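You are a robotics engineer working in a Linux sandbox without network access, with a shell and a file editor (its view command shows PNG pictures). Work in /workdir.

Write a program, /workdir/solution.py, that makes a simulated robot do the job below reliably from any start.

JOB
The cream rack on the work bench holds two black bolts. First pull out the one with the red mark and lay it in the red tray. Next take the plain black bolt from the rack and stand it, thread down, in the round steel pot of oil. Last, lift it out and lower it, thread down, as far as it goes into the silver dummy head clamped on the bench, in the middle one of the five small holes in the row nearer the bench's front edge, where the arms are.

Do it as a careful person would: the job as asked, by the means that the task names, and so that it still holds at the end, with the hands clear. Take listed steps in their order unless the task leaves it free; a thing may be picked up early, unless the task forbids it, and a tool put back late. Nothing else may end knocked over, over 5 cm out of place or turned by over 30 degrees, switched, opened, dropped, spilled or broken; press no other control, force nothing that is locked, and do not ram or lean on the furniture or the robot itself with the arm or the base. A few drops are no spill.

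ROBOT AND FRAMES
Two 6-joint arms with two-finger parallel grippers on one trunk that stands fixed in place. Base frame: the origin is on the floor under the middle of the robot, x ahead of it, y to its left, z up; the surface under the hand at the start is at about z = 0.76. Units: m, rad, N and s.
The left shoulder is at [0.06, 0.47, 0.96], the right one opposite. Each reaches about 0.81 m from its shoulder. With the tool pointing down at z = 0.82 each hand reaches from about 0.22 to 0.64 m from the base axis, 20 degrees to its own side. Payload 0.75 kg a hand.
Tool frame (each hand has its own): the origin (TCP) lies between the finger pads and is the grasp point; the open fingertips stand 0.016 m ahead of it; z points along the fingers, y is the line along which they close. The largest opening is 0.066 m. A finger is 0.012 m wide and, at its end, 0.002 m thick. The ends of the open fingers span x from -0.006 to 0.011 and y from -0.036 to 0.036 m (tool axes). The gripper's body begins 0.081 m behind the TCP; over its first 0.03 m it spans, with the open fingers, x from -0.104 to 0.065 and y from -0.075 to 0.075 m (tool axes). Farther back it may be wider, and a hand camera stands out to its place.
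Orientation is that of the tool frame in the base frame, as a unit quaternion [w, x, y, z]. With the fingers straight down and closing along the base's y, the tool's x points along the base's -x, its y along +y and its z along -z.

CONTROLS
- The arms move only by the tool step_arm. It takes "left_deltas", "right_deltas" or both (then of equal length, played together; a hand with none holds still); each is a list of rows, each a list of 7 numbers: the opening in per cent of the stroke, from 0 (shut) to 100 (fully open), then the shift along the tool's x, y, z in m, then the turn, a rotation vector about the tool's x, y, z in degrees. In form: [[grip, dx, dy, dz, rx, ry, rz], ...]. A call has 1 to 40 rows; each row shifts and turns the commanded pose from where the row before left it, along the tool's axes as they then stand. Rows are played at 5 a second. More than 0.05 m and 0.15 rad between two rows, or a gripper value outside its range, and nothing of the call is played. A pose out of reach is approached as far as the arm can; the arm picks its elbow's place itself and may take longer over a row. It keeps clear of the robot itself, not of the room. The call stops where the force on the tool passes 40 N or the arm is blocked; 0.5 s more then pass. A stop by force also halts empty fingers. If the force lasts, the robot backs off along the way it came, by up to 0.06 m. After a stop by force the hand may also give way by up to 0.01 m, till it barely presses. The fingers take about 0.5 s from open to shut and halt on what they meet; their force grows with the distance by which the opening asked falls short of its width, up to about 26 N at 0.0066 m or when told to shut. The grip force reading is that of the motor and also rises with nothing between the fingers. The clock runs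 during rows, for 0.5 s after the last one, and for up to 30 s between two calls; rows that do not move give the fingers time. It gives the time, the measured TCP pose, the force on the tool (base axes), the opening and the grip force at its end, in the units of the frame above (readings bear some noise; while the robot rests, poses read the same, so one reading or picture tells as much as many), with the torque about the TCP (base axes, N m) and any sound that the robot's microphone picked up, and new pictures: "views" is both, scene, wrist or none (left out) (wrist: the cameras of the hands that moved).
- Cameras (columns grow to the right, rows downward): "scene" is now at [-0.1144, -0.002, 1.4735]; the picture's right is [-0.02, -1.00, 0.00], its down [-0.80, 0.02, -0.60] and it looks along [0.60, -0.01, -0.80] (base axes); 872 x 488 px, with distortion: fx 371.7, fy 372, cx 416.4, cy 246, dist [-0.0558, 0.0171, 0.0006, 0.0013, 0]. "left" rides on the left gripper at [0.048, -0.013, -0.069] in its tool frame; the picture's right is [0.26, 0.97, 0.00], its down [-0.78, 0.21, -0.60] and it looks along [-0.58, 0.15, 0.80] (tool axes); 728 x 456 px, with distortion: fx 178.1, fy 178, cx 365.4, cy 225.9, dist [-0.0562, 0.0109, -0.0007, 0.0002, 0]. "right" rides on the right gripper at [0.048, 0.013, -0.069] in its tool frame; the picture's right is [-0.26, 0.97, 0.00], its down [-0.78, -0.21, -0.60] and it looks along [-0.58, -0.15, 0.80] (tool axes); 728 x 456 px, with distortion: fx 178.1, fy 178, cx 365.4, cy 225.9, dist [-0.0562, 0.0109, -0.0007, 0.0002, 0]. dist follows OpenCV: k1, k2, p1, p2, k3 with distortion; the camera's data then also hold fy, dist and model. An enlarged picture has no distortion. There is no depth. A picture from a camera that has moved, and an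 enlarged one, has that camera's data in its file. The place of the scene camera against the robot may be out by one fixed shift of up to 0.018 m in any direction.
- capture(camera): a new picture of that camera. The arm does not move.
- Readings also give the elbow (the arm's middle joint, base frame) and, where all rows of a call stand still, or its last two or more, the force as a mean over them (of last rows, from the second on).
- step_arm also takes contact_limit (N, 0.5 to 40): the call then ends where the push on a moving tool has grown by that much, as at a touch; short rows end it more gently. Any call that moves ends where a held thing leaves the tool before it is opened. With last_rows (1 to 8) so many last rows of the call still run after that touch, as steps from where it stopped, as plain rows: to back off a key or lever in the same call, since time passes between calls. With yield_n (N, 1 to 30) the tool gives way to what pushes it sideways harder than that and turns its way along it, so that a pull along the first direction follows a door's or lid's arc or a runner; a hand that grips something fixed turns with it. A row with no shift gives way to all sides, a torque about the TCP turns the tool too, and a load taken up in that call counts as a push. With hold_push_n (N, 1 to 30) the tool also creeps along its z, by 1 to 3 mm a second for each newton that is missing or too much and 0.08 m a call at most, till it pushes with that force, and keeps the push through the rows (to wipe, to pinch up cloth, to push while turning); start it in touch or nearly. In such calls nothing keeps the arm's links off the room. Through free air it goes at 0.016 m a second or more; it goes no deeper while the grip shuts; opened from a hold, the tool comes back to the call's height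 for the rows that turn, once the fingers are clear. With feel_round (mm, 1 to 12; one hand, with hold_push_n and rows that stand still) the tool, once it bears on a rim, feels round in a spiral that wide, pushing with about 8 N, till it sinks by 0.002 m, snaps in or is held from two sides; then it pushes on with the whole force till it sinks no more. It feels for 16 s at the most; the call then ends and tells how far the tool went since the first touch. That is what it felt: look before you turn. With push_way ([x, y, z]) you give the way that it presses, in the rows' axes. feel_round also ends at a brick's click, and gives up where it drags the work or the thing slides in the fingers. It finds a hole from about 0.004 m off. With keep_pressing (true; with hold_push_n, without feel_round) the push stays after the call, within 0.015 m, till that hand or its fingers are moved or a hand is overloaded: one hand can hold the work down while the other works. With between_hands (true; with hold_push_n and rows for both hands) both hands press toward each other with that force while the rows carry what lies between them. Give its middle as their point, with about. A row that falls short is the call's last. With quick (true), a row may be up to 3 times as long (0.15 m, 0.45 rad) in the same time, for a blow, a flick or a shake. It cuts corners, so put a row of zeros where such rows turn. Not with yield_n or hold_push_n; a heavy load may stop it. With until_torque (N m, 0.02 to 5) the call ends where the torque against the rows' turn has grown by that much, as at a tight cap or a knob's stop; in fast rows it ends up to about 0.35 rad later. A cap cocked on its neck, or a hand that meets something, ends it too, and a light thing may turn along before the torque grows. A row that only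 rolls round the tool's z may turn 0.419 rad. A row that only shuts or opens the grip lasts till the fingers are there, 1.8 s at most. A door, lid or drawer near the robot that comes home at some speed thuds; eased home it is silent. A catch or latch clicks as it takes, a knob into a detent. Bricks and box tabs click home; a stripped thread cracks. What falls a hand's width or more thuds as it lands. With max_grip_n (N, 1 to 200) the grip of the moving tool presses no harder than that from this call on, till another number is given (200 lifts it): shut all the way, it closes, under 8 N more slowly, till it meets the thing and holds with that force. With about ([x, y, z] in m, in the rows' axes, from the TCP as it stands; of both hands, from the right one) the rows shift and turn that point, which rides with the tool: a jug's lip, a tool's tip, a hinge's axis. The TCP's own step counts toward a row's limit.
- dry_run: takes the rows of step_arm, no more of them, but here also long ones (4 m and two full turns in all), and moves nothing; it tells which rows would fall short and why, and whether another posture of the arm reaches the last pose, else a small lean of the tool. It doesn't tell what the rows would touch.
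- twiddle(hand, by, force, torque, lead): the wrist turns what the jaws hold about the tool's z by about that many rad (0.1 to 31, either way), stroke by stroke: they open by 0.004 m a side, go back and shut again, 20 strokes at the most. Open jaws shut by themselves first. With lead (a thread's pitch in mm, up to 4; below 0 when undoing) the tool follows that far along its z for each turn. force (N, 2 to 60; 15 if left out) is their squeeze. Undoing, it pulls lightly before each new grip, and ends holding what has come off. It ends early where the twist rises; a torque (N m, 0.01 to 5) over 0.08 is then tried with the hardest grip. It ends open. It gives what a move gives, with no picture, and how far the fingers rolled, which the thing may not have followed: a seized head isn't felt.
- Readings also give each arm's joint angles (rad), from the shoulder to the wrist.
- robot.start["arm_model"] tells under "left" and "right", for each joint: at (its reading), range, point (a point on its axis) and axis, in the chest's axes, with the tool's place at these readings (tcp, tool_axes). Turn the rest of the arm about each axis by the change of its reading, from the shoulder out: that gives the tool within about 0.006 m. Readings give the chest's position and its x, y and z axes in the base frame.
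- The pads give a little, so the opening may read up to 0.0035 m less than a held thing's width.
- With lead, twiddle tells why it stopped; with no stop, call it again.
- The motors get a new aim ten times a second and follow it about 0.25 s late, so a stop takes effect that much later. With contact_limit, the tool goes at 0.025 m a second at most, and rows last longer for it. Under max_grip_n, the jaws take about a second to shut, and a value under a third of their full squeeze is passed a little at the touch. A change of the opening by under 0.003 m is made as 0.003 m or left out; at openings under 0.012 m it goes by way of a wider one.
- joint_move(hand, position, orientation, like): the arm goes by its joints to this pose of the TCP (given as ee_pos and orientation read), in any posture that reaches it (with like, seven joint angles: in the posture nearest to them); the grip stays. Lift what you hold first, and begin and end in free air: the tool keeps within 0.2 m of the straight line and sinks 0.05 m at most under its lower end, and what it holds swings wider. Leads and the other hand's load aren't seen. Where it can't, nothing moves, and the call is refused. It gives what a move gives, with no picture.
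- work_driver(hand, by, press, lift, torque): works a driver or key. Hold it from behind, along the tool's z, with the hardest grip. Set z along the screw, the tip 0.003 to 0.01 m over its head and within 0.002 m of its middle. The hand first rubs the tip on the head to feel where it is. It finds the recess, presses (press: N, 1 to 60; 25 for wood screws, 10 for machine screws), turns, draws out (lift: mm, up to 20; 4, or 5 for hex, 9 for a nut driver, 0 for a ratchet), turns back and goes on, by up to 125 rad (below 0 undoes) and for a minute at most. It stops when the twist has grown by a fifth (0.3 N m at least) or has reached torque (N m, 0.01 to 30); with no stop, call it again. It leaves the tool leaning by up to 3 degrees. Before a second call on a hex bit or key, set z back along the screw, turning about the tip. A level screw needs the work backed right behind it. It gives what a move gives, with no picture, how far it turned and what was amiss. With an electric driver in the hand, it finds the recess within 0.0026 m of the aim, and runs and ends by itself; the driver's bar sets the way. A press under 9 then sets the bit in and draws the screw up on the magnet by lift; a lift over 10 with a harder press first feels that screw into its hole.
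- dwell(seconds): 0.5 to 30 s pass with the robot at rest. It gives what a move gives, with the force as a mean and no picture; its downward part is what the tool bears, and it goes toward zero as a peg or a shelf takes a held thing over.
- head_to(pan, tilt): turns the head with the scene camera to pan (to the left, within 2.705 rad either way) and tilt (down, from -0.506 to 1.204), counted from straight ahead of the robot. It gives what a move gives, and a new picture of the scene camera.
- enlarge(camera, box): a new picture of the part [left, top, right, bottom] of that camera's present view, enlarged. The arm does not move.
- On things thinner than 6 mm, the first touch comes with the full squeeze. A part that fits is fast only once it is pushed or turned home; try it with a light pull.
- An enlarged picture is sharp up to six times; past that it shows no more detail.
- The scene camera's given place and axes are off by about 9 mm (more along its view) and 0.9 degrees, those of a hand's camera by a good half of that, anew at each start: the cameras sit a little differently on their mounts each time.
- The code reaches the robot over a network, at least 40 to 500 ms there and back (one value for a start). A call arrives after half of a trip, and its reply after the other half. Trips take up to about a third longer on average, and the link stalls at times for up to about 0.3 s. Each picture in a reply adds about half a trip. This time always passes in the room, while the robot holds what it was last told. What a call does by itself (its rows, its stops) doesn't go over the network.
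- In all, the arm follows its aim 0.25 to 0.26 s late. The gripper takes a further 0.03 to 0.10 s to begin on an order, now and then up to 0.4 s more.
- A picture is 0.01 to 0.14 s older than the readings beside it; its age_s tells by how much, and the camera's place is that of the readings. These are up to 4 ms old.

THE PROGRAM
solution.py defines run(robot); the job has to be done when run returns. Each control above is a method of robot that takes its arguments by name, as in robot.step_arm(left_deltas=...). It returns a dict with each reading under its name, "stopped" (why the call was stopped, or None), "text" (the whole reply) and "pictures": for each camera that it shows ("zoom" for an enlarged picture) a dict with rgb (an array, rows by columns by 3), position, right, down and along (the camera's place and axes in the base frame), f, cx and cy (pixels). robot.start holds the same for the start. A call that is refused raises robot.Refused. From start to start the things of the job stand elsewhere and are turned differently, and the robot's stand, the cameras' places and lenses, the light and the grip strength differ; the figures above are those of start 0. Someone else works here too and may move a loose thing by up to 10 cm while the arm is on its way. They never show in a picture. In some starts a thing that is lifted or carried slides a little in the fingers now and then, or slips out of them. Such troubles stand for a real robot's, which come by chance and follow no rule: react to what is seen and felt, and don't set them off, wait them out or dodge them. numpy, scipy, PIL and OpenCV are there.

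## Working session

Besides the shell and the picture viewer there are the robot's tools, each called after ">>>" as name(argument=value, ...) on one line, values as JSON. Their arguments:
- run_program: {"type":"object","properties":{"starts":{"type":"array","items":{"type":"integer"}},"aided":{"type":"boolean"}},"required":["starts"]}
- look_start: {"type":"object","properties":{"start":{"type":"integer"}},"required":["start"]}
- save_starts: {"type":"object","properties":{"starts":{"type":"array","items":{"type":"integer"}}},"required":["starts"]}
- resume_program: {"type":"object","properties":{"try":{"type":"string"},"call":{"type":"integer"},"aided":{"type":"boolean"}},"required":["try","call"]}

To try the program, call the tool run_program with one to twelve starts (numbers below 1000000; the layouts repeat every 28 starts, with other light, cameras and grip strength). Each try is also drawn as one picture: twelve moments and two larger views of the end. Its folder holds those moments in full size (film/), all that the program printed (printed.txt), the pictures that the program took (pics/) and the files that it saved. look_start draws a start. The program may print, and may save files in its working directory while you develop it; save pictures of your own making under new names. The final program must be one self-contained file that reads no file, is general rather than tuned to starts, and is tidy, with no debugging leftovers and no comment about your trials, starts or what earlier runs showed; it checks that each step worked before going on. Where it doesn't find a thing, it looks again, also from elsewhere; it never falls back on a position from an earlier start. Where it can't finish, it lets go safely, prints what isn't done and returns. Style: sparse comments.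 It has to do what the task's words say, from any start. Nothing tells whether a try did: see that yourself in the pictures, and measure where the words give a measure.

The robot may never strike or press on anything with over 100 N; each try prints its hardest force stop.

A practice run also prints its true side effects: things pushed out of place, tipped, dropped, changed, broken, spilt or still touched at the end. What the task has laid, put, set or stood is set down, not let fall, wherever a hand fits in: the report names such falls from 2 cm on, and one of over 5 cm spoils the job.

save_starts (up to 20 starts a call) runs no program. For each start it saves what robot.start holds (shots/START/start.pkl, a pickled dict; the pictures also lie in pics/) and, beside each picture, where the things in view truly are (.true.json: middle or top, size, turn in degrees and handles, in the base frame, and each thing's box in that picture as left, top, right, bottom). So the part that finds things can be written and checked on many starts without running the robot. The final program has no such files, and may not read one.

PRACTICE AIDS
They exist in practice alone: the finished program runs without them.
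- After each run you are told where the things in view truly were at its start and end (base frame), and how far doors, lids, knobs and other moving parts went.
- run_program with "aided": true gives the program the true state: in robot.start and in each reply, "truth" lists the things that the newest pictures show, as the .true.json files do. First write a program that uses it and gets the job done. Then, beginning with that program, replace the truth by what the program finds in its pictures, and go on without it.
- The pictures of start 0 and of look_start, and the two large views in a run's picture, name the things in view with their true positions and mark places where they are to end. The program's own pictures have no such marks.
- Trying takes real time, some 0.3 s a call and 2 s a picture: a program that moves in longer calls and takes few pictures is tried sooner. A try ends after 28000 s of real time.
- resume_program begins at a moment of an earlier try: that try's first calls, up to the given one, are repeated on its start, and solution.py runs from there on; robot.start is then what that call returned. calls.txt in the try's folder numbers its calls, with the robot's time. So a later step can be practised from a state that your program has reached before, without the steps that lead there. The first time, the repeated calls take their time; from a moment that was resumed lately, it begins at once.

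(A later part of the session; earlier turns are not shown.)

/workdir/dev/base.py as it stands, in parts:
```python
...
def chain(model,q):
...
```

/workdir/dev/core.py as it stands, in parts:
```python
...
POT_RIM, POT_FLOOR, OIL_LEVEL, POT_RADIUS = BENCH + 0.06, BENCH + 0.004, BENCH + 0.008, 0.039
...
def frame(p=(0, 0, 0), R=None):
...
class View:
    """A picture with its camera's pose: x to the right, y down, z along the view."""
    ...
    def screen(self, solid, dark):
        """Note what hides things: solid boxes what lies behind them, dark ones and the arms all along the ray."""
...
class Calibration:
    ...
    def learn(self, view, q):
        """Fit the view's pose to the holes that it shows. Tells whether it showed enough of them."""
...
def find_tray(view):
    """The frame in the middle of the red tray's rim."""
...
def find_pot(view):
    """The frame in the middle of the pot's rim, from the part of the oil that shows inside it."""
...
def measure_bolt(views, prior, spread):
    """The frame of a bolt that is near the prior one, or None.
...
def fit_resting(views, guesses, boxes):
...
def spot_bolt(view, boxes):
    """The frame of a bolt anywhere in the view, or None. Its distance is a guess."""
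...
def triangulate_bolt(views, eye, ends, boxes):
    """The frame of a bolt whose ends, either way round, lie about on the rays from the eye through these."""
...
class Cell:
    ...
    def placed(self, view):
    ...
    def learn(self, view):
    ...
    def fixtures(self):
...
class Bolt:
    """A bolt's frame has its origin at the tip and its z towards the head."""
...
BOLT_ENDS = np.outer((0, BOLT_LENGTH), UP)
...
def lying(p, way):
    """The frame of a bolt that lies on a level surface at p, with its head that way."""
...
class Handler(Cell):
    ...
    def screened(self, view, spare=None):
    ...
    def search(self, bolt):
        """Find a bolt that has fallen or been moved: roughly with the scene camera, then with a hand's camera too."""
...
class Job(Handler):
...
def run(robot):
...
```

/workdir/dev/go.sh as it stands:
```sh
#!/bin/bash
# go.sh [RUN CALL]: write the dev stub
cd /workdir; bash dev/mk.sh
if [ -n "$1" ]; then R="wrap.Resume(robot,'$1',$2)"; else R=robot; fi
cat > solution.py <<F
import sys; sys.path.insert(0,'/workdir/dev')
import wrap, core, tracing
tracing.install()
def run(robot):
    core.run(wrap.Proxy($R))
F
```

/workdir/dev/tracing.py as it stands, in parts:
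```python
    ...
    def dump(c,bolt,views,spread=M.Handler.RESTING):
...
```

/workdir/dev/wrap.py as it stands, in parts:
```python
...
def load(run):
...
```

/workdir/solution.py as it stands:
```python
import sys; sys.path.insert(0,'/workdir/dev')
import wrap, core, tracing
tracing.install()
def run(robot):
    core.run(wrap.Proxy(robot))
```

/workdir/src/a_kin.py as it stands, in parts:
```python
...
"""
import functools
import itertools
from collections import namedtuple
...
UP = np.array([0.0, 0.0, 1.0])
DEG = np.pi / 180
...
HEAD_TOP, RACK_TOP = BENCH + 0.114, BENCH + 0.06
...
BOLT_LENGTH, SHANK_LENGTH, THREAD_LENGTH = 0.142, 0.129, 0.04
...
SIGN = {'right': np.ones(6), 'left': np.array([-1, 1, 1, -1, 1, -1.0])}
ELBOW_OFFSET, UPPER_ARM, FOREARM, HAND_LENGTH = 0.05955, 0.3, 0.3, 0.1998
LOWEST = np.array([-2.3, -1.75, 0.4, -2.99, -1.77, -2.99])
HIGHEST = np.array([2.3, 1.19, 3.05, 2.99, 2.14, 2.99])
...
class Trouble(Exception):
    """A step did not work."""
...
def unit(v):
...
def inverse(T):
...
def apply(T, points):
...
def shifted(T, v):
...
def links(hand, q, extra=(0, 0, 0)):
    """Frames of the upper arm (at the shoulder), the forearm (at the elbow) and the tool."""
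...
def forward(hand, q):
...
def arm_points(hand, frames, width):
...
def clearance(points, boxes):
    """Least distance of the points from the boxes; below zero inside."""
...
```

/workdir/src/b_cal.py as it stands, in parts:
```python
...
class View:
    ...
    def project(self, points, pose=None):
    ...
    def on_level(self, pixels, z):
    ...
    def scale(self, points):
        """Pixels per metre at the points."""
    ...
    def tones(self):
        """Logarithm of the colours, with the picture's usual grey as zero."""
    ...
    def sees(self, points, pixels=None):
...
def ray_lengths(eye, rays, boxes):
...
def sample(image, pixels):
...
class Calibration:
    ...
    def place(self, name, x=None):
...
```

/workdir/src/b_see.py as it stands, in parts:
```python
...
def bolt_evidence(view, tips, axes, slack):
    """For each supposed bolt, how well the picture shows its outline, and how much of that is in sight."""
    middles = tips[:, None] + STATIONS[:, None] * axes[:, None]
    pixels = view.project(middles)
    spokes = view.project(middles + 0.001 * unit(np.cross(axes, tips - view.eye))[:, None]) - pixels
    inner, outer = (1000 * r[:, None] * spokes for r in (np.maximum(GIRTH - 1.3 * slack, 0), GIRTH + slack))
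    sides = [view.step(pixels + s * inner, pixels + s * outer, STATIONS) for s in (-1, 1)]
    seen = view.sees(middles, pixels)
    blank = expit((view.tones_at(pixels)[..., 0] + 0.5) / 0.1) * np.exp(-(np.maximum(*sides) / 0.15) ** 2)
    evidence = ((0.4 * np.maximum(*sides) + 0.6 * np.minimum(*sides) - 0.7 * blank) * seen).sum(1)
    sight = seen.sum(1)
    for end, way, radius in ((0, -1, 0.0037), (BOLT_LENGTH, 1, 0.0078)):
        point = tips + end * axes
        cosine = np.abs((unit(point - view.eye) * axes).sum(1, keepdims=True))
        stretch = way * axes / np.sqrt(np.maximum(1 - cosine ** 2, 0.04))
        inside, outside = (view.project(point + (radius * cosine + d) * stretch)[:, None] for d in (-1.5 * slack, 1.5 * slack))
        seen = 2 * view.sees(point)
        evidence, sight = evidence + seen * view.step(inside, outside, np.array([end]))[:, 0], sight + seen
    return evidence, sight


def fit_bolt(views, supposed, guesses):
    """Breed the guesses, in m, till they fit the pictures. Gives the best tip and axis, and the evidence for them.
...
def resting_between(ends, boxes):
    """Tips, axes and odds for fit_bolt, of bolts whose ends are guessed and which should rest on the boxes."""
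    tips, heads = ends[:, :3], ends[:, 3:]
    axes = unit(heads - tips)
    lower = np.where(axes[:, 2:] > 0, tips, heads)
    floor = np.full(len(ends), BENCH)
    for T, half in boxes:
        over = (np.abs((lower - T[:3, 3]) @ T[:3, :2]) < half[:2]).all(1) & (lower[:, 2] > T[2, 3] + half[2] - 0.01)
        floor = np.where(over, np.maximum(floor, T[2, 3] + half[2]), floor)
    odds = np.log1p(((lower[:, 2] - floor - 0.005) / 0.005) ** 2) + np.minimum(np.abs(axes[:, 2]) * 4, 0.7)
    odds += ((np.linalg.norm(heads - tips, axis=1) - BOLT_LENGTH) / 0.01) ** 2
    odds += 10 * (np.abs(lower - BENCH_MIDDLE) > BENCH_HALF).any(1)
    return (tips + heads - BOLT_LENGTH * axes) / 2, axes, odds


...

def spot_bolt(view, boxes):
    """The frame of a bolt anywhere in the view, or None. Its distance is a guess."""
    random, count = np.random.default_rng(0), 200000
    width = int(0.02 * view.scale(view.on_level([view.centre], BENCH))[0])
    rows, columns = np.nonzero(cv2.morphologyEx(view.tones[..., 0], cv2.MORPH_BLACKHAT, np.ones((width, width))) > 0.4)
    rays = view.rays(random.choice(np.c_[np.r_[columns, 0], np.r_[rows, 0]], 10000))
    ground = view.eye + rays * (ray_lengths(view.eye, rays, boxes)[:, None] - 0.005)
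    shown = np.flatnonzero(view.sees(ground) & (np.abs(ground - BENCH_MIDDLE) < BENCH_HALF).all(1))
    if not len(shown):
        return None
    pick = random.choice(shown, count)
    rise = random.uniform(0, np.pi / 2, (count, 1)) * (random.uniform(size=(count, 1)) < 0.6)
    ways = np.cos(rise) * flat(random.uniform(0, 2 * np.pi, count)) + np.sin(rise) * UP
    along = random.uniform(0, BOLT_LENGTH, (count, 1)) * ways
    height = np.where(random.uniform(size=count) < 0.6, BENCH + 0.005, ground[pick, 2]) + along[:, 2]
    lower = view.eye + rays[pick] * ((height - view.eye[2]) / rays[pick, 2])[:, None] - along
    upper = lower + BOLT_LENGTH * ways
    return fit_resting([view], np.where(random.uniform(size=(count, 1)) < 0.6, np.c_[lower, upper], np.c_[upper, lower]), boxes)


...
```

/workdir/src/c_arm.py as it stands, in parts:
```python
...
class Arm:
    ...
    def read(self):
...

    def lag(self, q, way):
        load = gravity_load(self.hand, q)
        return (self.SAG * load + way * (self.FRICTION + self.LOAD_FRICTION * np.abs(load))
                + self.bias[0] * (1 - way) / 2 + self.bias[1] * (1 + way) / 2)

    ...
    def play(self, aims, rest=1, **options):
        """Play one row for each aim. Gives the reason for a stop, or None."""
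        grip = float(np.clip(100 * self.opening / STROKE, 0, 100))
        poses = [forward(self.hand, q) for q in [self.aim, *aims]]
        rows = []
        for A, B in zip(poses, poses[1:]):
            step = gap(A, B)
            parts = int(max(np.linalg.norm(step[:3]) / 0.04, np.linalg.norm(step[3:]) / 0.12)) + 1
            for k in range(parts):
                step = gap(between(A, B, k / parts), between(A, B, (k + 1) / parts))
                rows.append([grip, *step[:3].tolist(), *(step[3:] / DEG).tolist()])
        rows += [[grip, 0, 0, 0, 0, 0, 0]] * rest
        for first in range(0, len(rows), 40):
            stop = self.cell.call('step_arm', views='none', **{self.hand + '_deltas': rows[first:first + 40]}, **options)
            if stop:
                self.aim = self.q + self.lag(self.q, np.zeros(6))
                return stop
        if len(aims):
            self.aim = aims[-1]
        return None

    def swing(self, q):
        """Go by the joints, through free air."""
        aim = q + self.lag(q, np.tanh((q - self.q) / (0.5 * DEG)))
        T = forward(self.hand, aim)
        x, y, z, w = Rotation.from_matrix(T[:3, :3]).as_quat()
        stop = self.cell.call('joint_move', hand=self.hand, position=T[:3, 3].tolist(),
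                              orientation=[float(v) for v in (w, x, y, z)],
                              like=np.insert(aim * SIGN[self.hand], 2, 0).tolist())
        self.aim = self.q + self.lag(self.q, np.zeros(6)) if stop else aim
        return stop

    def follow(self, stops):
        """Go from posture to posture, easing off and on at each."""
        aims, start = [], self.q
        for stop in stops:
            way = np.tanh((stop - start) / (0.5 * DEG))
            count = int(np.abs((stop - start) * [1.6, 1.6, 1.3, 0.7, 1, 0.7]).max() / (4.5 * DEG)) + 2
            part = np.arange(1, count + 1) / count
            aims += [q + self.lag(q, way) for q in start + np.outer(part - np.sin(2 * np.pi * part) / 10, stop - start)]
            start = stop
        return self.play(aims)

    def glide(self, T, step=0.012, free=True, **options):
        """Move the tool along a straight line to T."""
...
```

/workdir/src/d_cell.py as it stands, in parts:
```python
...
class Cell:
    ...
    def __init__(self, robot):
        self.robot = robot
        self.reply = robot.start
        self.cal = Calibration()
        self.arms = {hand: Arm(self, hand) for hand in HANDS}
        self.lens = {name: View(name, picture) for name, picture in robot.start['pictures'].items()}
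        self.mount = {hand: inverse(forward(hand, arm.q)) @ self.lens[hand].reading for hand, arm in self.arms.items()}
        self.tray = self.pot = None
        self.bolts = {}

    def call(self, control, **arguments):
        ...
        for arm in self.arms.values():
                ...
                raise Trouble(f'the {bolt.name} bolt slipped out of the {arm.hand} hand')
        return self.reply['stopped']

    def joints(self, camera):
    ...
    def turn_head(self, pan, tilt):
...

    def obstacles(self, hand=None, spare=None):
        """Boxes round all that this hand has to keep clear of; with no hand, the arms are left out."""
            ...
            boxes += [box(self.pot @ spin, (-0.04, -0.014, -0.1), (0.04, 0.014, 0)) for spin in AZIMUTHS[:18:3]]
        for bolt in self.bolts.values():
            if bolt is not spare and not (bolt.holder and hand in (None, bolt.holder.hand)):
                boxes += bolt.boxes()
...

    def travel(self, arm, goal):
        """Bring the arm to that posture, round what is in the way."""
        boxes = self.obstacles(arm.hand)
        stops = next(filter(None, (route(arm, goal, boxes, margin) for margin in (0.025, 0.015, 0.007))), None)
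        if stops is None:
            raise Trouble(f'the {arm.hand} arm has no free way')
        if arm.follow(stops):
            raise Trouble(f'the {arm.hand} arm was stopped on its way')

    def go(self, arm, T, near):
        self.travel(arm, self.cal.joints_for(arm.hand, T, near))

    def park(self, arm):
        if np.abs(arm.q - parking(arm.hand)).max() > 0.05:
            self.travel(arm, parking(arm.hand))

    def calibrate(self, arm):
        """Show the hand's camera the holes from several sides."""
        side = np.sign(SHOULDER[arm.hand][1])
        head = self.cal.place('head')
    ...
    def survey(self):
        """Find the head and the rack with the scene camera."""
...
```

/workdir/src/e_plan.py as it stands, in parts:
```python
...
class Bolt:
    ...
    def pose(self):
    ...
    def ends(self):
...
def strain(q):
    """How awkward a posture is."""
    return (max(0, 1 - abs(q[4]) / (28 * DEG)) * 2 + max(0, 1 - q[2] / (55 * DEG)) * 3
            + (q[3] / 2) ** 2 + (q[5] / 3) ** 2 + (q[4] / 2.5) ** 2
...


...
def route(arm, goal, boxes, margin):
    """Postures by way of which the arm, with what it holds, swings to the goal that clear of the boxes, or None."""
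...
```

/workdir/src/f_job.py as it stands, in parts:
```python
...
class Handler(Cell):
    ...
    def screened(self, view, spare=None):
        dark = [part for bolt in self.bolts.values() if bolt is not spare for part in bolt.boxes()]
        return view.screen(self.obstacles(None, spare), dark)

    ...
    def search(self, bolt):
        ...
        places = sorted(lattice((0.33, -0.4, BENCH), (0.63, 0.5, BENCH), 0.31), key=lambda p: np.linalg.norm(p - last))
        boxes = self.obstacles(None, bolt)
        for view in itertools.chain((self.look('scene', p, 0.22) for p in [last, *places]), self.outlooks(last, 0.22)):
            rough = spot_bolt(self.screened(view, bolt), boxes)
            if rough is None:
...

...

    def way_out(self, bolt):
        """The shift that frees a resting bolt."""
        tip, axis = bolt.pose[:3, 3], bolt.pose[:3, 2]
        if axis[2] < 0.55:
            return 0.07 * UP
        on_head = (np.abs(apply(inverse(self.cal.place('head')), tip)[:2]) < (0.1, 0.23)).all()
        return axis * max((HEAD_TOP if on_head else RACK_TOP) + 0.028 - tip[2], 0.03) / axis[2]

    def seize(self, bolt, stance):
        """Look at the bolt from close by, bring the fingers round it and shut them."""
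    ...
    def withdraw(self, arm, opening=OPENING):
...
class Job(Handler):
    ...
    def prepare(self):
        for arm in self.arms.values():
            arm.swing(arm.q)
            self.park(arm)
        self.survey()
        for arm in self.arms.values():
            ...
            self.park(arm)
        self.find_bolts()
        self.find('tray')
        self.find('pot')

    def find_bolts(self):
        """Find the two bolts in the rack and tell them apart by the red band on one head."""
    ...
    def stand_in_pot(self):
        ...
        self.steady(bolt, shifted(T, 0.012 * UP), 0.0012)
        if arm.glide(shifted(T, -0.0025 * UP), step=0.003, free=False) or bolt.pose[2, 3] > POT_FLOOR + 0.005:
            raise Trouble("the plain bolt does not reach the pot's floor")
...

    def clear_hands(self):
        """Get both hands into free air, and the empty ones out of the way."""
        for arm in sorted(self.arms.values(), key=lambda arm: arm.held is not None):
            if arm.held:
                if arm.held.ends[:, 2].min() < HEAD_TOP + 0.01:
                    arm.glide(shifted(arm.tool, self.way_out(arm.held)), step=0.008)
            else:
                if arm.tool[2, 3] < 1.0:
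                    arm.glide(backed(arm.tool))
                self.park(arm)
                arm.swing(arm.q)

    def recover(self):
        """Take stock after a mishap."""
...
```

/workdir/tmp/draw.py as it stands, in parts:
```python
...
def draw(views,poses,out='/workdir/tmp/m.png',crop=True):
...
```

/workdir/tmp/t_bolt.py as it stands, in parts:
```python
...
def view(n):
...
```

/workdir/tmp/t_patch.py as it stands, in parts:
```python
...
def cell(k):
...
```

```bash
cd /workdir; for d in runs/021_start[134] runs/022* runs/023*; do echo $d; sed -n '/== stand_in_pot/,/== set_in_head/p' $d/log.txt | grep -B3 -A0 "grip .* 0.016" | head -3 | cut -c1-170;  sed -n '/== stand_in_pot/,/== set_in_head/p' $d/log.txt | grep "measure" | tail -2| cut -c1-170; done
```

```text
runs/021_start1
#88    ease right [ 352.2 -271.1  872.6] miss [-0.5  1.  -0.5] [ 0.1 -0.2  0.2] tip miss [-0.2  1.2 -0.5] F [-0. -2.  3.] 
#89    ease right [ 352.9 -272.3  873.5] miss [ 0.2 -0.1  0.3] [-0.3  0.2 -0. ] tip miss [-0.2 -0.6  0.3] F [-0. -1.  6.] 
#90    glide right [ 353.6 -271.6  860.4] miss [0.9 0.5 1.7] [ 0.3 -0.2 -0.2] tip miss [1.2 1.1 1.7] F [1. 1. 9.] 
#85 measure True [17.5 32. ] plain centre [ 356.7 -266.5  909.6] tilt 0.6 grip h 97.2 slant 34.6 ahead 2.7 y 0.8 truth(#85) [ 360. -262.  910.] tilt 1
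#97 measure True [16. 30.] plain centre [ 353.6 -269.2  834.4] tilt 0.1 truth(#97) [ 357. -264.  835.] tilt 0
runs/021_start3
#107    ease right [ 289.3 -135.2  871.9] miss [0.1 0.9 0.3] [ 0.4 -0.2 -0.1] tip miss [0.4 1.5 0.3] F [3. 1. 6.] 
#108    ease right [ 289.5 -135.3  872. ] miss [0.2 0.9 0.4] [ 0.1 -0.2  0. ] tip miss [0.5 1.  0.4] F [0. 3. 5.] 
#109    glide right [ 289.5 -134.7  860.4] miss [0.3 1.5 3.3] [ 0.5 -0.2  0.2] tip miss [0.7 2.3 3.4] F [0. 2. 9.] 
#104 measure True [18.6 32. ] plain centre [ 292.5 -130.8  910.9] tilt 1.3 grip h 95.6 slant 34.2 ahead 3.1 y 0.7 truth(#104) [ 294. -130.  910.] tilt 1
#116 measure True [16.5 29. ] plain centre [ 289.5 -130.8  835.2] tilt 0.5 truth(#116) [ 292. -130.  835.] tilt 0
runs/021_start4
#82    glide right [ 439.7 -117.1  894.4] miss [-2.4  1.4 -1.8] [-0.1  0.3  0.4] tip miss [-3.   1.3 -1.8] F [0. 0. 4.] 
#83    ease right [ 442.6 -118.8  882.9] miss [ 0.5 -0.3 -0.3] [ 0.2 -0.   0.2] tip miss [ 0.5  0.1 -0.3] F [ 2. -0.  4.] 
#84    glide right [ 441.2 -118.6  867.8] miss [-0.9 -0.1 -0.9] [-0.2 -0.1  0.4] tip miss [-0.8 -0.5 -0.9] F [-1. -2.  5.] 
#80 measure True [15.1 35. ] plain centre [ 442.9 -111.7  903.4] tilt 1.5 grip h 107.2 slant 48.4 ahead 2.4 y 1.1 truth(#80) [ 439. -116.  907.] tilt 1
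#91 measure True [12.4 28. ] plain centre [ 441.4 -115.1  831.6] tilt 1.0 truth(#91) [ 438. -118.  835.] tilt 0
runs/022_start2
#106    ease right [ 349.5 -208.2  893.9] miss [-0.9  0.7 -0.3] [-0.   0.1  0.2] tip miss [-1.2  0.6 -0.3] F [ 3. -1.  5.] 
#107    ease right [ 349.5 -209.3  893.6] miss [-0.8 -0.4 -0.6] [0.1 0.1 0.1] tip miss [-1.1 -0.2 -0.6] F [ 3. -1.  6.] 
#108    glide right [ 350.  -208.4  882.2] miss [-0.3  0.5  2.5] [0.3 0.3 0.3] tip miss [-0.9  1.1  2.6] F [ 2. -1.  9.] 
#103 measure True [20.9 34. ] plain centre [ 348.5 -198.9  924.3] tilt 0.3 grip h 118.2 slant 45.8 ahead 6.3 y 1.7 truth(#103) [ 347. -190.  924.] tilt 1
#115 measure True [15.5 28. ] plain centre [ 347.5 -199.4  834.5] tilt 0.3 truth(#115) [ 346. -191.  835.] tilt 0
runs/022_start5
#139    ease right [403.8  -2.9 881.7] miss [1.5 0.8 0. ] [ 0.4 -0.1 -0. ] tip miss [1.7 1.5 0. ] F [3. 1. 6.] 
#140    ease right [402.6  -3.8 881.7] miss [0.3 0.  0.1] [0.  0.1 0.1] tip miss [0.2 0.  0.1] F [3. 0. 6.] 
#141    glide right [402.1  -3.5 867.8] miss [-0.2  0.3  0.7] [-0.   0.2 -0.4] tip miss [-0.6  0.3  0.7] F [3. 0. 5.] 
#136 measure True [16.7 33. ] plain centre [405.5  -1.6 922.3] tilt 1.5 grip h 105.7 slant 48.5 ahead 1.8 y -0.5 truth(#136) [406.  -1. 924.] tilt 2
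#148 measure True [15.7 28. ] plain centre [401.5  -0.3 832.6] tilt 0.8 truth(#148) [402.   0. 835.] tilt 0
runs/022_start6
#118    ease right [413.4  31.5 896.4] miss [-1.8  0.5  0.8] [-0.   0.2  0.3] tip miss [-2.2  0.5  0.8] F [4. 4. 6.] 
#119    ease right [414.5  30.7 895.9] miss [-0.6 -0.3  0.2] [-0.1  0.1  0.2] tip miss [-1.  -0.6  0.2] F [4. 4. 5.] 
#120    glide right [417.4  32.  885.3] miss [2.2 0.9 4.2] [ 0.7 -0.2 -0.7] tip miss [2.8 2.3 4.4] F [8. 7. 8.] 
#114 measure True [20.9 39. ] plain centre [416.8  41.4 926.6] tilt 0.8 grip h 119.6 slant 44.3 ahead 7.5 y 1.4 truth(#114) [420.  36. 927.] tilt 1
#127 measure True [14.3 30. ] plain centre [416.6  39.4 836.6] tilt 1.2 truth(#127) [418.  34. 835.] tilt 0
runs/022_start7
#112    ease right [398.8  48.7 882.1] miss [-0.7 -1.1  1.6] [-0.1  0.1 -0.2] tip miss [-0.8 -1.2  1.6] F [3. 3. 5.] 
#113    ease right [399.8  48.8 881.1] miss [ 0.3 -1.1  0.7] [0.2 0.1 0. ] tip miss [ 0.1 -0.7  0.7] F [1. 0. 5.] 
#114    glide right [400.1  51.2 867.8] miss [0.6 1.3 1.9] [ 0.3 -0.   0.1] tip miss [0.6 1.9 1.9] F [2. 0. 6.] 
#107 measure True [19.6 36. ] plain centre [399.4  56.8 922.5] tilt 0.1 grip h 104.5 slant 49.3 ahead 1.7 y -0.1 truth(#107) [400.  53. 923.] tilt 0
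#121 measure True [14.9 30. ] plain centre [400.6  54.5 834.4] tilt 0.5 truth(#121) [401.  51. 835.] tilt 0
runs/023_start10
#100    ease right [ 415.7 -184.6  882.2] miss [0.6 0.9 1.7] [ 0.2 -0.  -0. ] tip miss [0.6 1.2 1.8] F [3. 1. 5.] 
#101    ease right [ 415.3 -186.   880.6] miss [ 0.1 -0.5  0.1] [-0. -0. -0.] tip miss [ 0.1 -0.6  0.1] F [2. 2. 5.] 
#102    glide right [ 416.7 -184.8  867.7] miss [1.5 0.7 1.8] [ 0.4 -0.2 -0.2] tip miss [1.9 1.4 1.8] F [ 3. -0.  8.] 
#119 measure False [ 2. 15.] plain centre [ 417.6 -180.8  835. ] tilt 0.0 truth(#119) [ 431. -166.  813.] tilt 49
#124 measure True [ 5.2 15. ] plain centre [ 418.9 -182.   835. ] tilt 3.2 truth(#123) [ 431. -166.  813.] tilt 49
runs/023_start11
#111    ease right [ 369.4 -109.1  879.9] miss [ 2.  -0.7 -0.8] [ 0.1 -0.  -0.4] tip miss [ 2.1 -0.5 -0.8] F [3. 1. 6.] 
#112    ease right [ 366.8 -108.6  881.4] miss [-0.5 -0.2  0.8] [ 0.  -0.2 -0.1] tip miss [-0.2 -0.2  0.8] F [4. 2. 5.] 
#113    glide right [ 367.  -108.8  867.2] miss [-0.3 -0.4  1.1] [ 0.3 -0.1  0.2] tip miss [-0.2  0.   1.1] F [3. 1. 7.] 
#108 measure True [18.3 30. ] plain centre [ 369.5 -107.8  925.7] tilt 0.2 grip h 104.6 slant 49.8 ahead 1.0 y 0.3 truth(#108) [ 366. -101.  927.] tilt 0
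#121 measure True [14.6 29. ] plain centre [ 366.7 -107.2  835.7] tilt 0.3 truth(#121) [ 362. -101.  835.] tilt 0
runs/023_start12
#111    glide right [ 301.6 -260.9  886.4] miss [-0.3  0.9  0.6] [0.2 0.1 0.2] tip miss [-0.5  1.2  0.6] F [3. 2. 4.] 
#112    ease right [ 302.7 -261.5  873.4] miss [0.8 0.3 0.7] [ 0.1 -0.2 -0.2] tip miss [1.  0.5 0.7] F [ 2. -0.  6.] 
#113    glide right [ 301.9 -260.4  860. ] miss [0.  1.5 1.7] [ 0.5 -0.2  0. ] tip miss [0.3 2.4 1.7] F [3. 0. 9.] 
#109 measure True [18.9 29. ] plain centre [ 300.3 -258.6  922.8] tilt 0.4 grip h 96.7 slant 35.6 ahead 1.2 y 1.0 truth(#109) [ 303. -255.  924.] tilt 0
#121 measure True [17.2 30. ] plain centre [ 301.3 -259.2  834.8] tilt 0.4 truth(#121) [ 304. -256.  835.] tilt 0
runs/023_start13
#94    glide right [303.5  -3.  894.3] miss [1.9 0.  1.4] [ 0.2 -0.1 -0.5] tip miss [2.1 0.4 1.4] F [2. 4. 6.] 
#95    ease right [301.8  -2.3 880. ] miss [0.2 0.7 0.1] [0.1 0.1 0.1] tip miss [0.1 1.  0.1] F [4. 3. 4.] 
#96    glide right [301.3  -2.3 866.3] miss [-0.3  0.7  0.9] [0.1 0.  0.4] tip miss [-0.4  0.8  0.9] F [2. 3. 7.] 
#92 measure True [17.6 30. ] plain centre [299.5   0.9 924. ] tilt 0.1 grip h 103.9 slant 50.2 ahead 1.8 y 0.5 truth(#92) [296.  -3. 926.] tilt 1
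#104 measure True [16.4 29. ] plain centre [300.8   0.1 834.9] tilt 0.7 truth(#104) [296.  -4. 835.] tilt 0
runs/023_start8
#101    ease right [ 299.  -239.2  890.5] miss [-1.4 -1.2 -1.1] [ 0.3  0.3 -0.2] tip miss [-1.9 -0.5 -1. ] F [2. 0. 6.] 
#102    ease right [ 299.6 -237.3  891.6] miss [-0.8  0.7  0. ] [-0.1 -0.  -0.1] tip miss [-0.7  0.5  0. ] F [0. 1. 6.] 
#103    glide right [ 301.3 -237.3  878.2] miss [0.9 0.8 1.1] [ 0.1 -0.   0.2] tip miss [0.9 1.  1.1] F [-0.  1.  8.] 
#98 measure True [21.4 32. ] plain centre [ 300.5 -234.7  922.6] tilt 0.2 grip h 115.6 slant 33.2 ahead 3.2 y 0.8 truth(#98) [ 300. -235.  924.] tilt 0
#111 measure True [16.7 30. ] plain centre [ 302.  -233.5  834.8] tilt 0.4 truth(#111) [ 301. -234.  835.] tilt 0
runs/023_start9
#94    glide right [ 367.7 -207.   887. ] miss [2.1 1.4 1.3] [ 0.4 -0.1  0.1] tip miss [2.3 2.1 1.3] F [2. 3. 6.] 
#95    ease right [ 365.4 -207.9  872.9] miss [-0.1  0.5  0.2] [ 0.3 -0.2  0.2] tip miss [0.3 1.  0.2] F [3. 3. 6.] 
#96    glide right [ 366.7 -208.7  859.3] miss [ 1.1 -0.3  1.1] [-0.2 -0.3 -0.2] tip miss [ 1.6 -0.6  1.1] F [3. 0. 8.] 
#92 measure True [20.3 33. ] plain centre [ 369.1 -207.6  924.7] tilt 0.9 grip h 96.7 slant 35.3 ahead 1.1 y -1.1 truth(#92) [ 365. -210.  926.] tilt 2
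#104 measure True [16.2 30. ] plain centre [ 368.1 -208.4  834.4] tilt 0.6 truth(#104) [ 364. -211.  835.] tilt 0
```

```bash
cd /workdir; cat > dev/ed.py <<'E'
def sub(f,a,b):
    f='/workdir/src/'+f; s=open(f).read(); assert s.count(a)==1,(f,a,s.count(a)); open(f,'w').write(s.replace(a,b))
def cut(f,a,b,new):
    f='/workdir/src/'+f; s=open(f).read(); assert s.count(a)==1,(f,a,s.count(a)); i=s.index(a); j=s.index(b,i+1) if b else len(s); open(f,'w').write(s[:i]+new+s[j:])
E
cd dev; python - <<'E'
from ed import *
sub('a_kin.py',"-1.75, 0.4, -2.99","-1.75, 0.62, -2.99")
sub('e_plan.py',"max(0, 1 - q[2] / (55 * DEG)) * 3","max(0, 1 - q[2] / (56 * DEG)) * 6")
sub('b_see.py',"""    for end, way, radius in ((0, -1, 0.0037), (BOLT_LENGTH, 1, 0.0078)):""","""    for end, way, radius in ((0, -1, 0.0037), (BOLT_LENGTH, 1, 0.0078)):""")
sub('b_see.py',"""    return evidence, sight


def fit_bolt""","""    sidelong = np.minimum(2 * np.linalg.norm(np.cross(axes, unit(middles[:, 10] - view.eye)), axis=1), 1) ** 2
    return sidelong * evidence, sidelong * sight


def fit_bolt""")
cut('c_arm.py',"        for first in range(0, len(rows), 40):","    def follow(",'''        for first in range(0, len(rows), 40):
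            stop = self.cell.call('step_arm', views='none', **{self.hand + '_deltas': rows[first:first + 40]}, **options)
            if stop:
                self.aim = self.q + self.lag(self.q, np.zeros(6))
                self.anchor(self.q)
                return stop
        if len(aims):
            self.aim = aims[-1]
        return None

    def anchor(self, q):
        """Command a near posture outright, which rows cannot do: their errors add up."""
        aim = q + self.lag(q, np.tanh((q - self.q) / (0.5 * DEG)))
        T = forward(self.hand, aim)
        x, y, z, w = Rotation.from_matrix(T[:3, :3]).as_quat().tolist()
        try:
            stop = self.cell.call('joint_move', hand=self.hand, position=T[:3, 3].tolist(), orientation=[w, x, y, z],
                                  like=np.insert(aim * SIGN[self.hand], 2, 0).tolist())
        except self.cell.robot.Refused:
            return
        self.aim = self.q + self.lag(self.q, np.zeros(6)) if stop else aim

''')
sub('d_cell.py',"        return self.reply['stopped']\n","        return self.reply['stopped'] or ('out of reach' if 'out of reach' in self.reply['text'] else None)\n")
cut('d_cell.py',"        boxes = self.obstacles(arm.hand)\n        stops = next","    def go(",'''        boxes = self.obstacles(arm.hand)
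        for _ in range(3):
            stops = next(filter(None, (route(arm, goal, boxes, margin) for margin in (0.025, 0.015, 0.007))), None)
            if stops is None:
                raise Trouble(f'the {arm.hand} arm has no free way')
            stop = arm.follow(stops)
            if not stop and np.abs(arm.q - goal).max() < 5 * DEG:
                return arm.anchor(goal)
            if abs(arm.q[4]) < 8 * DEG:  # rows can stick where the wrist is straight
                arm.anchor(np.r_[arm.q[:4], 10 * DEG * np.sign(goal[4]), arm.q[5]])
            elif stop:
                break
            else:
                arm.anchor(arm.q)
        raise Trouble(f'the {arm.hand} arm was stopped on its way')

''')
sub('f_job.py',"""            arm.swing(arm.q)
            self.park(arm)
        self.survey()""","""            arm.anchor(arm.q)
            self.park(arm)
        self.survey()""")
cut('f_job.py',"    def way_out(","    def seize(",'''    def way_out(self, bolt):
        """The shift that frees a resting bolt: upwards, and away from what its lower end leans against."""
        axis, lower = bolt.pose[:3, 2], min(bolt.ends, key=lambda end: end[2])
        on_head = (np.abs(apply(inverse(self.cal.place('head')), lower)[:2]) < (0.1, 0.23)).all()
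        return (UP + 0.5 * axis[2] * axis * [1, 1, 0]) * max((HEAD_TOP if on_head else RACK_TOP) + 0.028 - lower[2], 0.03)

''')
cut('f_job.py',"    def clear_hands(","    def recover(",'''    def clear_hands(self):
        """Get both hands into free air, and the empty ones out of the way."""
        for arm in sorted(self.arms.values(), key=lambda arm: arm.held is not None):
            with contextlib.suppress(Trouble):
                if arm.held and arm.held.ends[:, 2].min() < HEAD_TOP + 0.01:
                    arm.glide(shifted(arm.tool, self.way_out(arm.held)), step=0.008)
                elif not arm.held and clearance(arm.points(), self.obstacles(arm.hand)) < 0.015:
                    self.withdraw(arm)
            if not arm.held:
                self.park(arm)

''')
sub('a_kin.py',"import functools\n","import contextlib\nimport functools\n")
sub('c_arm.py',"""    def lag(self""","""    def points(self):
        return arm_points(self.hand, self.cell.cal.links(self.hand, self.q), self.width)

    def lag(self""")
sub('f_job.py',"shifted(T, -0.0025 * UP), step=0.003","shifted(T, -0.001 * UP), step=0.003")
E
cd ..; bash dev/go.sh; sed -n '/def carry/,/def steady/p' src/f_job.py
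```

```text
    def carry(self, bolt, goal_now, look_again):
        """Bring the bolt over its goal, and see both from there. Gives the tool's pose at the goal."""
        for _ in range(10):
            goal = goal_now()
            if not bolt.holder:
                self.pick_up(bolt, goal)
            arm = bolt.holder
            stance = best_stance(arm.hand, [(0, bolt.in_hand)], goal, self.obstacles(None, bolt))
            if stance is None:
                self.hand_over(bolt, goal)
                continue
            self.park(self.arms[OTHER[arm.hand]])
            self.go(arm, shifted(stance.tool, goal.lift), stance.q)
            self.check_hold(bolt)
            look_again()
            planned = stance.tool @ stance.in_hand
            pose = min((pose for _, pose in goal_now().poses), key=lambda p: np.linalg.norm(p[:3, 3] - planned[:3, 3]))
            T = refit(stance.tool, bolt.in_hand, pose)
            if np.linalg.norm(gap(stance.tool, T) * [1, 1, 1, 0.1, 0.1, 0.1]) < 0.008:
                return T
        raise Trouble(f'the {bolt.name} bolt cannot be brought to its place')

    def steady(self, bolt, T, tolerance):
```

```bash
cd /workdir; cat > dev/post.py <<'E'
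"""Rebuild calibration and views from any logged run."""
import sys, os, re; sys.path.insert(0,'/workdir/dev')
import core, wrap
from core import *; from wrap import *
class R:
    class Refused(Exception): pass
def shift(k):
    k%=28
    return (0.05 if k==16 else 0),(0.05 if k in (2,3,7,11,16,18,20) else 0.1 if k in (6,13,23,27) else 0)
class Post:
    def __init__(s,run):
        start,calls=load(run); s.calls=[c for c in calls if isinstance(c[2],dict)]
        r=R(); r.start=start; s.job=j=Job(r); dx,dy=shift(int(run.split('start')[1]))
        j.cal.x[:4]=0.63+dx,0.045+dy,HEAD_TOP,0; j.cal.x[4:8]=0.6+dx,-0.29+dy,RACK_TOP,0
        f=f'/workdir/tmp/cal_{run}.pkl'
        if os.path.exists(f): j.cal.x,j.cal.cov=pickle.load(open(f,'rb')); return
        last=int(re.search(r'#(\d+) bolts',open(f'/workdir/runs/{run}/log.txt').read()).group(1))
        first=[n for n in range(1,last) if s.calls[n-1][0]=='enlarge'][2]
        for n in range(first,last+1):
            if s.calls[n-1][2]['pictures']: j.learn(s.view(n))
        pickle.dump((j.cal.x,j.cal.cov),open(f,'wb'))
    def at(s,n):
        j=s.job
        for m in range(n,0,-1):
            if s.calls[m-1][0] in('step_arm','dwell','joint_move','head_to'): j.reply=s.calls[m-1][2]; break
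        for a in j.arms.values(): a.read()
    def view(s,n):
        s.at(n); j=s.job; name,k,r=s.calls[n-1]
        v=j.placed(View(k.get('camera','scene'),list(r['pictures'].values())[0]))
        v.arms=[p for a in j.arms.values() for p in a.boxes()]
        return v
    def truth(s,n,name): return next((t for t in s.calls[n-1][2].get('truth',[]) if t['name']==name),None)
E
cat > tmp/t_search.py <<'E'
import sys; sys.path[:0]=['/workdir/dev','/workdir/tmp']
from post import *; from draw import draw
p=Post('023_start10'); j=p.job
v=p.view(150); j.tray=find_tray(v.screen(j.fixtures(),[])); j.pot=find_pot(v); print(j.tray[:2,3],j.pot[:2,3])
red=Bolt('red-marked',measure_bolt([j.screened(v)],lying(j.tray[:3,3]-0.036*UP,-j.tray[:3,0]),(0.001,0.025,0.01,DEG,12*DEG)))
b=Bolt('plain',frame((0.417,-0.18,POT_FLOOR))); b.lost=True; j.bolts={'red-marked':red,'plain':b}
boxes=j.obstacles(None,b)
for n in (138,150,162,174):
    t0=time.time(); v=j.screened(p.view(n),b); r=spot_bolt(v,boxes)
    print(n,np.round(fit_resting.last,1),None if r is None else mm(apply(r,BOLT_ENDS)).round().tolist(),round(time.time()-t0,1))
    if r is None: continue
    for m in (111,123,155,160,143):
        vs=[j.screened(p.view(k),b) for k in (110,m)]
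        T=triangulate_bolt(vs,v.eye,apply(r,BOLT_ENDS),boxes)
        print('   ',m,np.round(fit_resting.last,1),None if T is None else (mm(apply(T,0.071*UP)),deg(np.arccos(T[2,2]))))
        if n==138 and m==123: draw([v]+vs,[r,T])
E
python tmp/t_search.py
```

```text
[0.3223 0.0674] [ 0.4127 -0.185 ]
138 [11.7 25. ] [[386.0, -496.0, 765.0], [392.0, -504.0, 907.0]] 2.0
    111 [1.1 3. ] None
    123 [2.7 6. ] None
    155 [2.7 8. ] None
    160 [ 0.6 25. ] None
    143 [ 2.2 17.4] None
150 [ 7.7 25. ] [[350.0, -116.0, 937.0], [383.0, -197.0, 825.0]] 1.7
    111 [10.4 38. ] None
    123 [ 3.5 14.9] None
    155 [1.6 7.9] None
    160 [ 9.7 26.7] (array([ 366.7, -156.4,  880.8]), np.float64(142.1))
    143 [ 7.  18.1] None
162 [ 8. 22.] [[499.0, -24.0, 815.0], [501.0, 118.0, 815.0]] 1.9
    111 [ 3.7 13.4] None
    123 [ 5.3 19. ] None
    155 [ 6.7 33. ] None
    160 [ 6.7 29. ] None
    143 [ 8.7 29. ] (array([505. ,  46.1, 824.5]), np.float64(86.1))
174 [11.4 25. ] [[386.0, -497.0, 765.0], [358.0, -469.0, 902.0]] 1.8
    111 [1.6 4. ] None
    123 [ 7. 22.] (array([ 450.4, -504.8,  831.9]), np.float64(22.1))
    155 [2.7 8. ] None
    160 [0.5 2. ] None
    143 [ 3.5 25. ] None
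```

View /workdir/tmp/m.png

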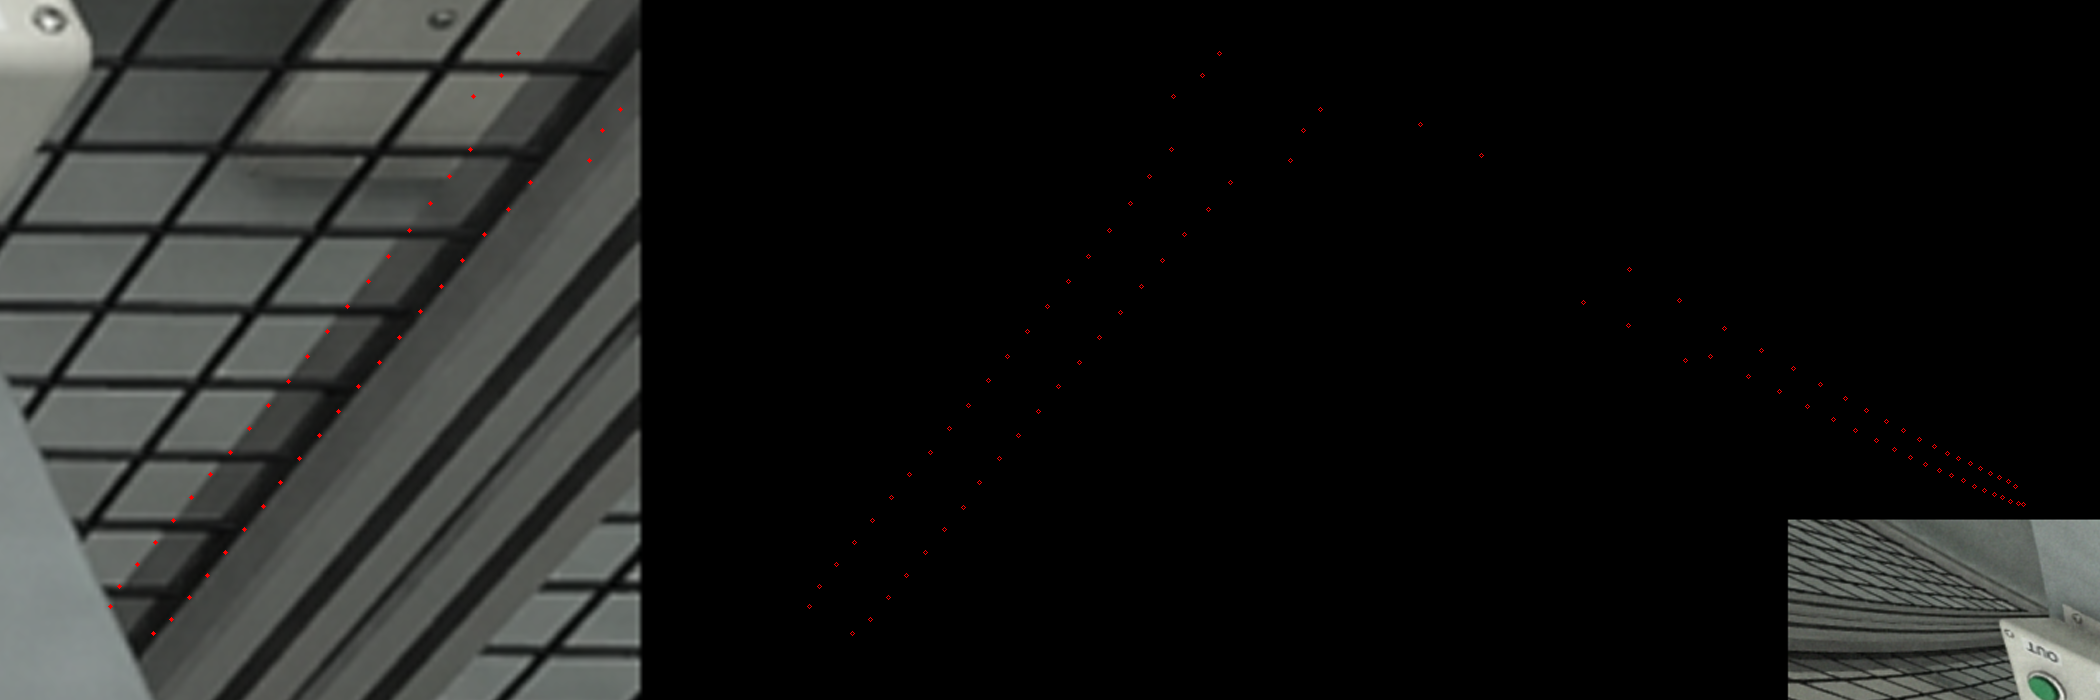

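```bash
cd /workdir/dev; python - <<'E'
from ed import *
cut('d_cell.py',"    def obstacles(","        for bolt in self.bolts.values():\n            if bolt is not spare",'''    def furniture(self, pad=0.006):
        """Boxes round the fixtures, the tray and the pot, whose walls are padded."""
        boxes = self.fixtures()
        if self.tray is not None:
            x, y = TRAY_HALF
            for s in (-1, 1):
                boxes.append((self.tray @ frame((s * (x + pad / 2), 0, -0.03)), np.array([0.001 + pad, y + 1.5 * pad, 0.03])))
                boxes.append((self.tray @ frame((0, s * (y + pad / 2), -0.03)), np.array([x + 1.5 * pad, 0.001 + pad, 0.03])))
            boxes.append(box(self.tray, (-x, -y, -0.1), (x, y, TRAY_FLOOR - TRAY_RIM)))
        if self.pot is not None:
            wall = (POT_RADIUS - 0.001 - 2 * pad, -0.011, -0.1), (POT_RADIUS + 0.001, 0.011, 0)
            boxes += [box(self.pot @ spin, *wall) for spin in AZIMUTHS[::3]]
        return boxes

    def obstacles(self, hand=None, spare=None):
        """Boxes round all that this hand has to keep clear of; with no hand, the arms are left out."""
        boxes = self.furniture()
''')
sub('f_job.py',"view.screen(self.obstacles(None, spare), dark)","view.screen(self.furniture(0), dark)")
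sub('f_job.py',"""        boxes = self.obstacles(None, bolt)
        for view in itertools.chain((self.look""","""        boxes = self.furniture(0)
        for view in itertools.chain((self.look""")
sub('f_job.py',"spot_bolt(self.screened(view, bolt), boxes)","spot_bolt(self.screened(view, bolt), self.bare_bench, boxes)")
sub('f_job.py',"""        self.find_bolts()
""","""        self.bare_bench = self.turn_head(0.0, 0.85)
        self.find_bolts()
""")
sub('d_cell.py',"self.tray = self.pot = None","self.tray = self.pot = self.bare_bench = None")
cut('b_see.py',"def spot_bolt(","    pick = random.choice(shown, count)",'''def spot_bolt(view, earlier, boxes):
    """The frame of a bolt that shows where an earlier view has none, or None. Its distance is a guess."""
    random, count = np.random.default_rng(0), 200000
    width = int(0.02 * view.scale(view.on_level([view.centre], BENCH))[0])
    rows, columns = np.nonzero(cv2.morphologyEx(view.tones[..., 0], cv2.MORPH_BLACKHAT, np.ones((width, width))) > 0.3)
    rays = view.rays(np.c_[columns, rows])
    ground = view.eye + rays * (ray_lengths(view.eye, rays, boxes)[:, None] - 0.005)
    before = sample(cv2.erode(earlier.tones[..., 0], np.ones((3, 3))), earlier.project(ground))
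    shown = np.flatnonzero((before > view.tones[rows, columns, 0] + 0.3) & view.sees(ground)
                           & (np.abs(ground - BENCH_MIDDLE) < BENCH_HALF).all(1))
    if len(shown) < 0.3 * width ** 2:
        return None
''')
sub('b_see.py',"np.minimum(np.abs(axes[:, 2]) * 4, 0.7)","np.clip(4 * axes[:, 2], 0, 0.5) + np.clip(-4 * axes[:, 2], 0, 1.2)")
E
cd ..; bash dev/go.sh; sed -i 's/boxes=j.obstacles(None,b)/boxes=j.furniture(0); old=p.view(5)/; s/spot_bolt(v,boxes)/spot_bolt(v,old,boxes)/' tmp/t_search.py; python - <<'E'
import sys; sys.path.insert(0,'/workdir/dev')
from wrap import *
s,c=load('023_start10'); print([(i+1,x[0]) for i,x in enumerate(c[:9])])
E
python tmp/t_search.py
```

```text
[(1, 'joint_move'), (2, 'step_arm'), (3, 'joint_move'), (4, 'step_arm'), (5, 'head_to'), (6, 'enlarge'), (7, 'enlarge'), (8, 'enlarge'), (9, 'step_arm')]
[0.3223 0.0674] [ 0.4127 -0.185 ]
138 [11.7 25. ] [[386.0, -497.0, 765.0], [392.0, -504.0, 907.0]] 2.1
    111 [0. 0.] None
    123 [2.6 5. ] None
    155 [2.9 8. ] None
    160 [ 2.1 24.2] None
    143 [1.3 7.7] None
150 [ 8.5 25. ] [[424.0, -182.0, 765.0], [406.0, -125.0, 894.0]] 2.0
    111 [11.8 50. ] None
    123 [12.8 49. ] None
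    155 [10.8 47.5] None
    160 [13.7 48.1] None
    143 [ 9.8 33.8] None
162 [10.1 25. ] [[420.0, -202.0, 765.0], [425.0, -120.0, 881.0]] 1.8
    111 [14.9 46. ] (array([ 429.3, -160.3,  818.5]), np.float64(37.7))
    123 [12.2 50. ] None
    155 [13.6 50. ] None
    160 [15.9 50. ] (array([ 427.4, -159.9,  819.8]), np.float64(38.5))
    143 [14.3 43.5] (array([ 423.2, -167.8,  811.5]), np.float64(51.3))
174 [11.2 25. ] [[386.0, -496.0, 765.0], [392.0, -504.0, 907.0]] 2.0
    111 [1.2 4.6] None
    123 [2.8 7. ] None
    155 [1.6 3. ] None
    160 [ 2.2 25. ] None
    143 [0. 0.] None
```

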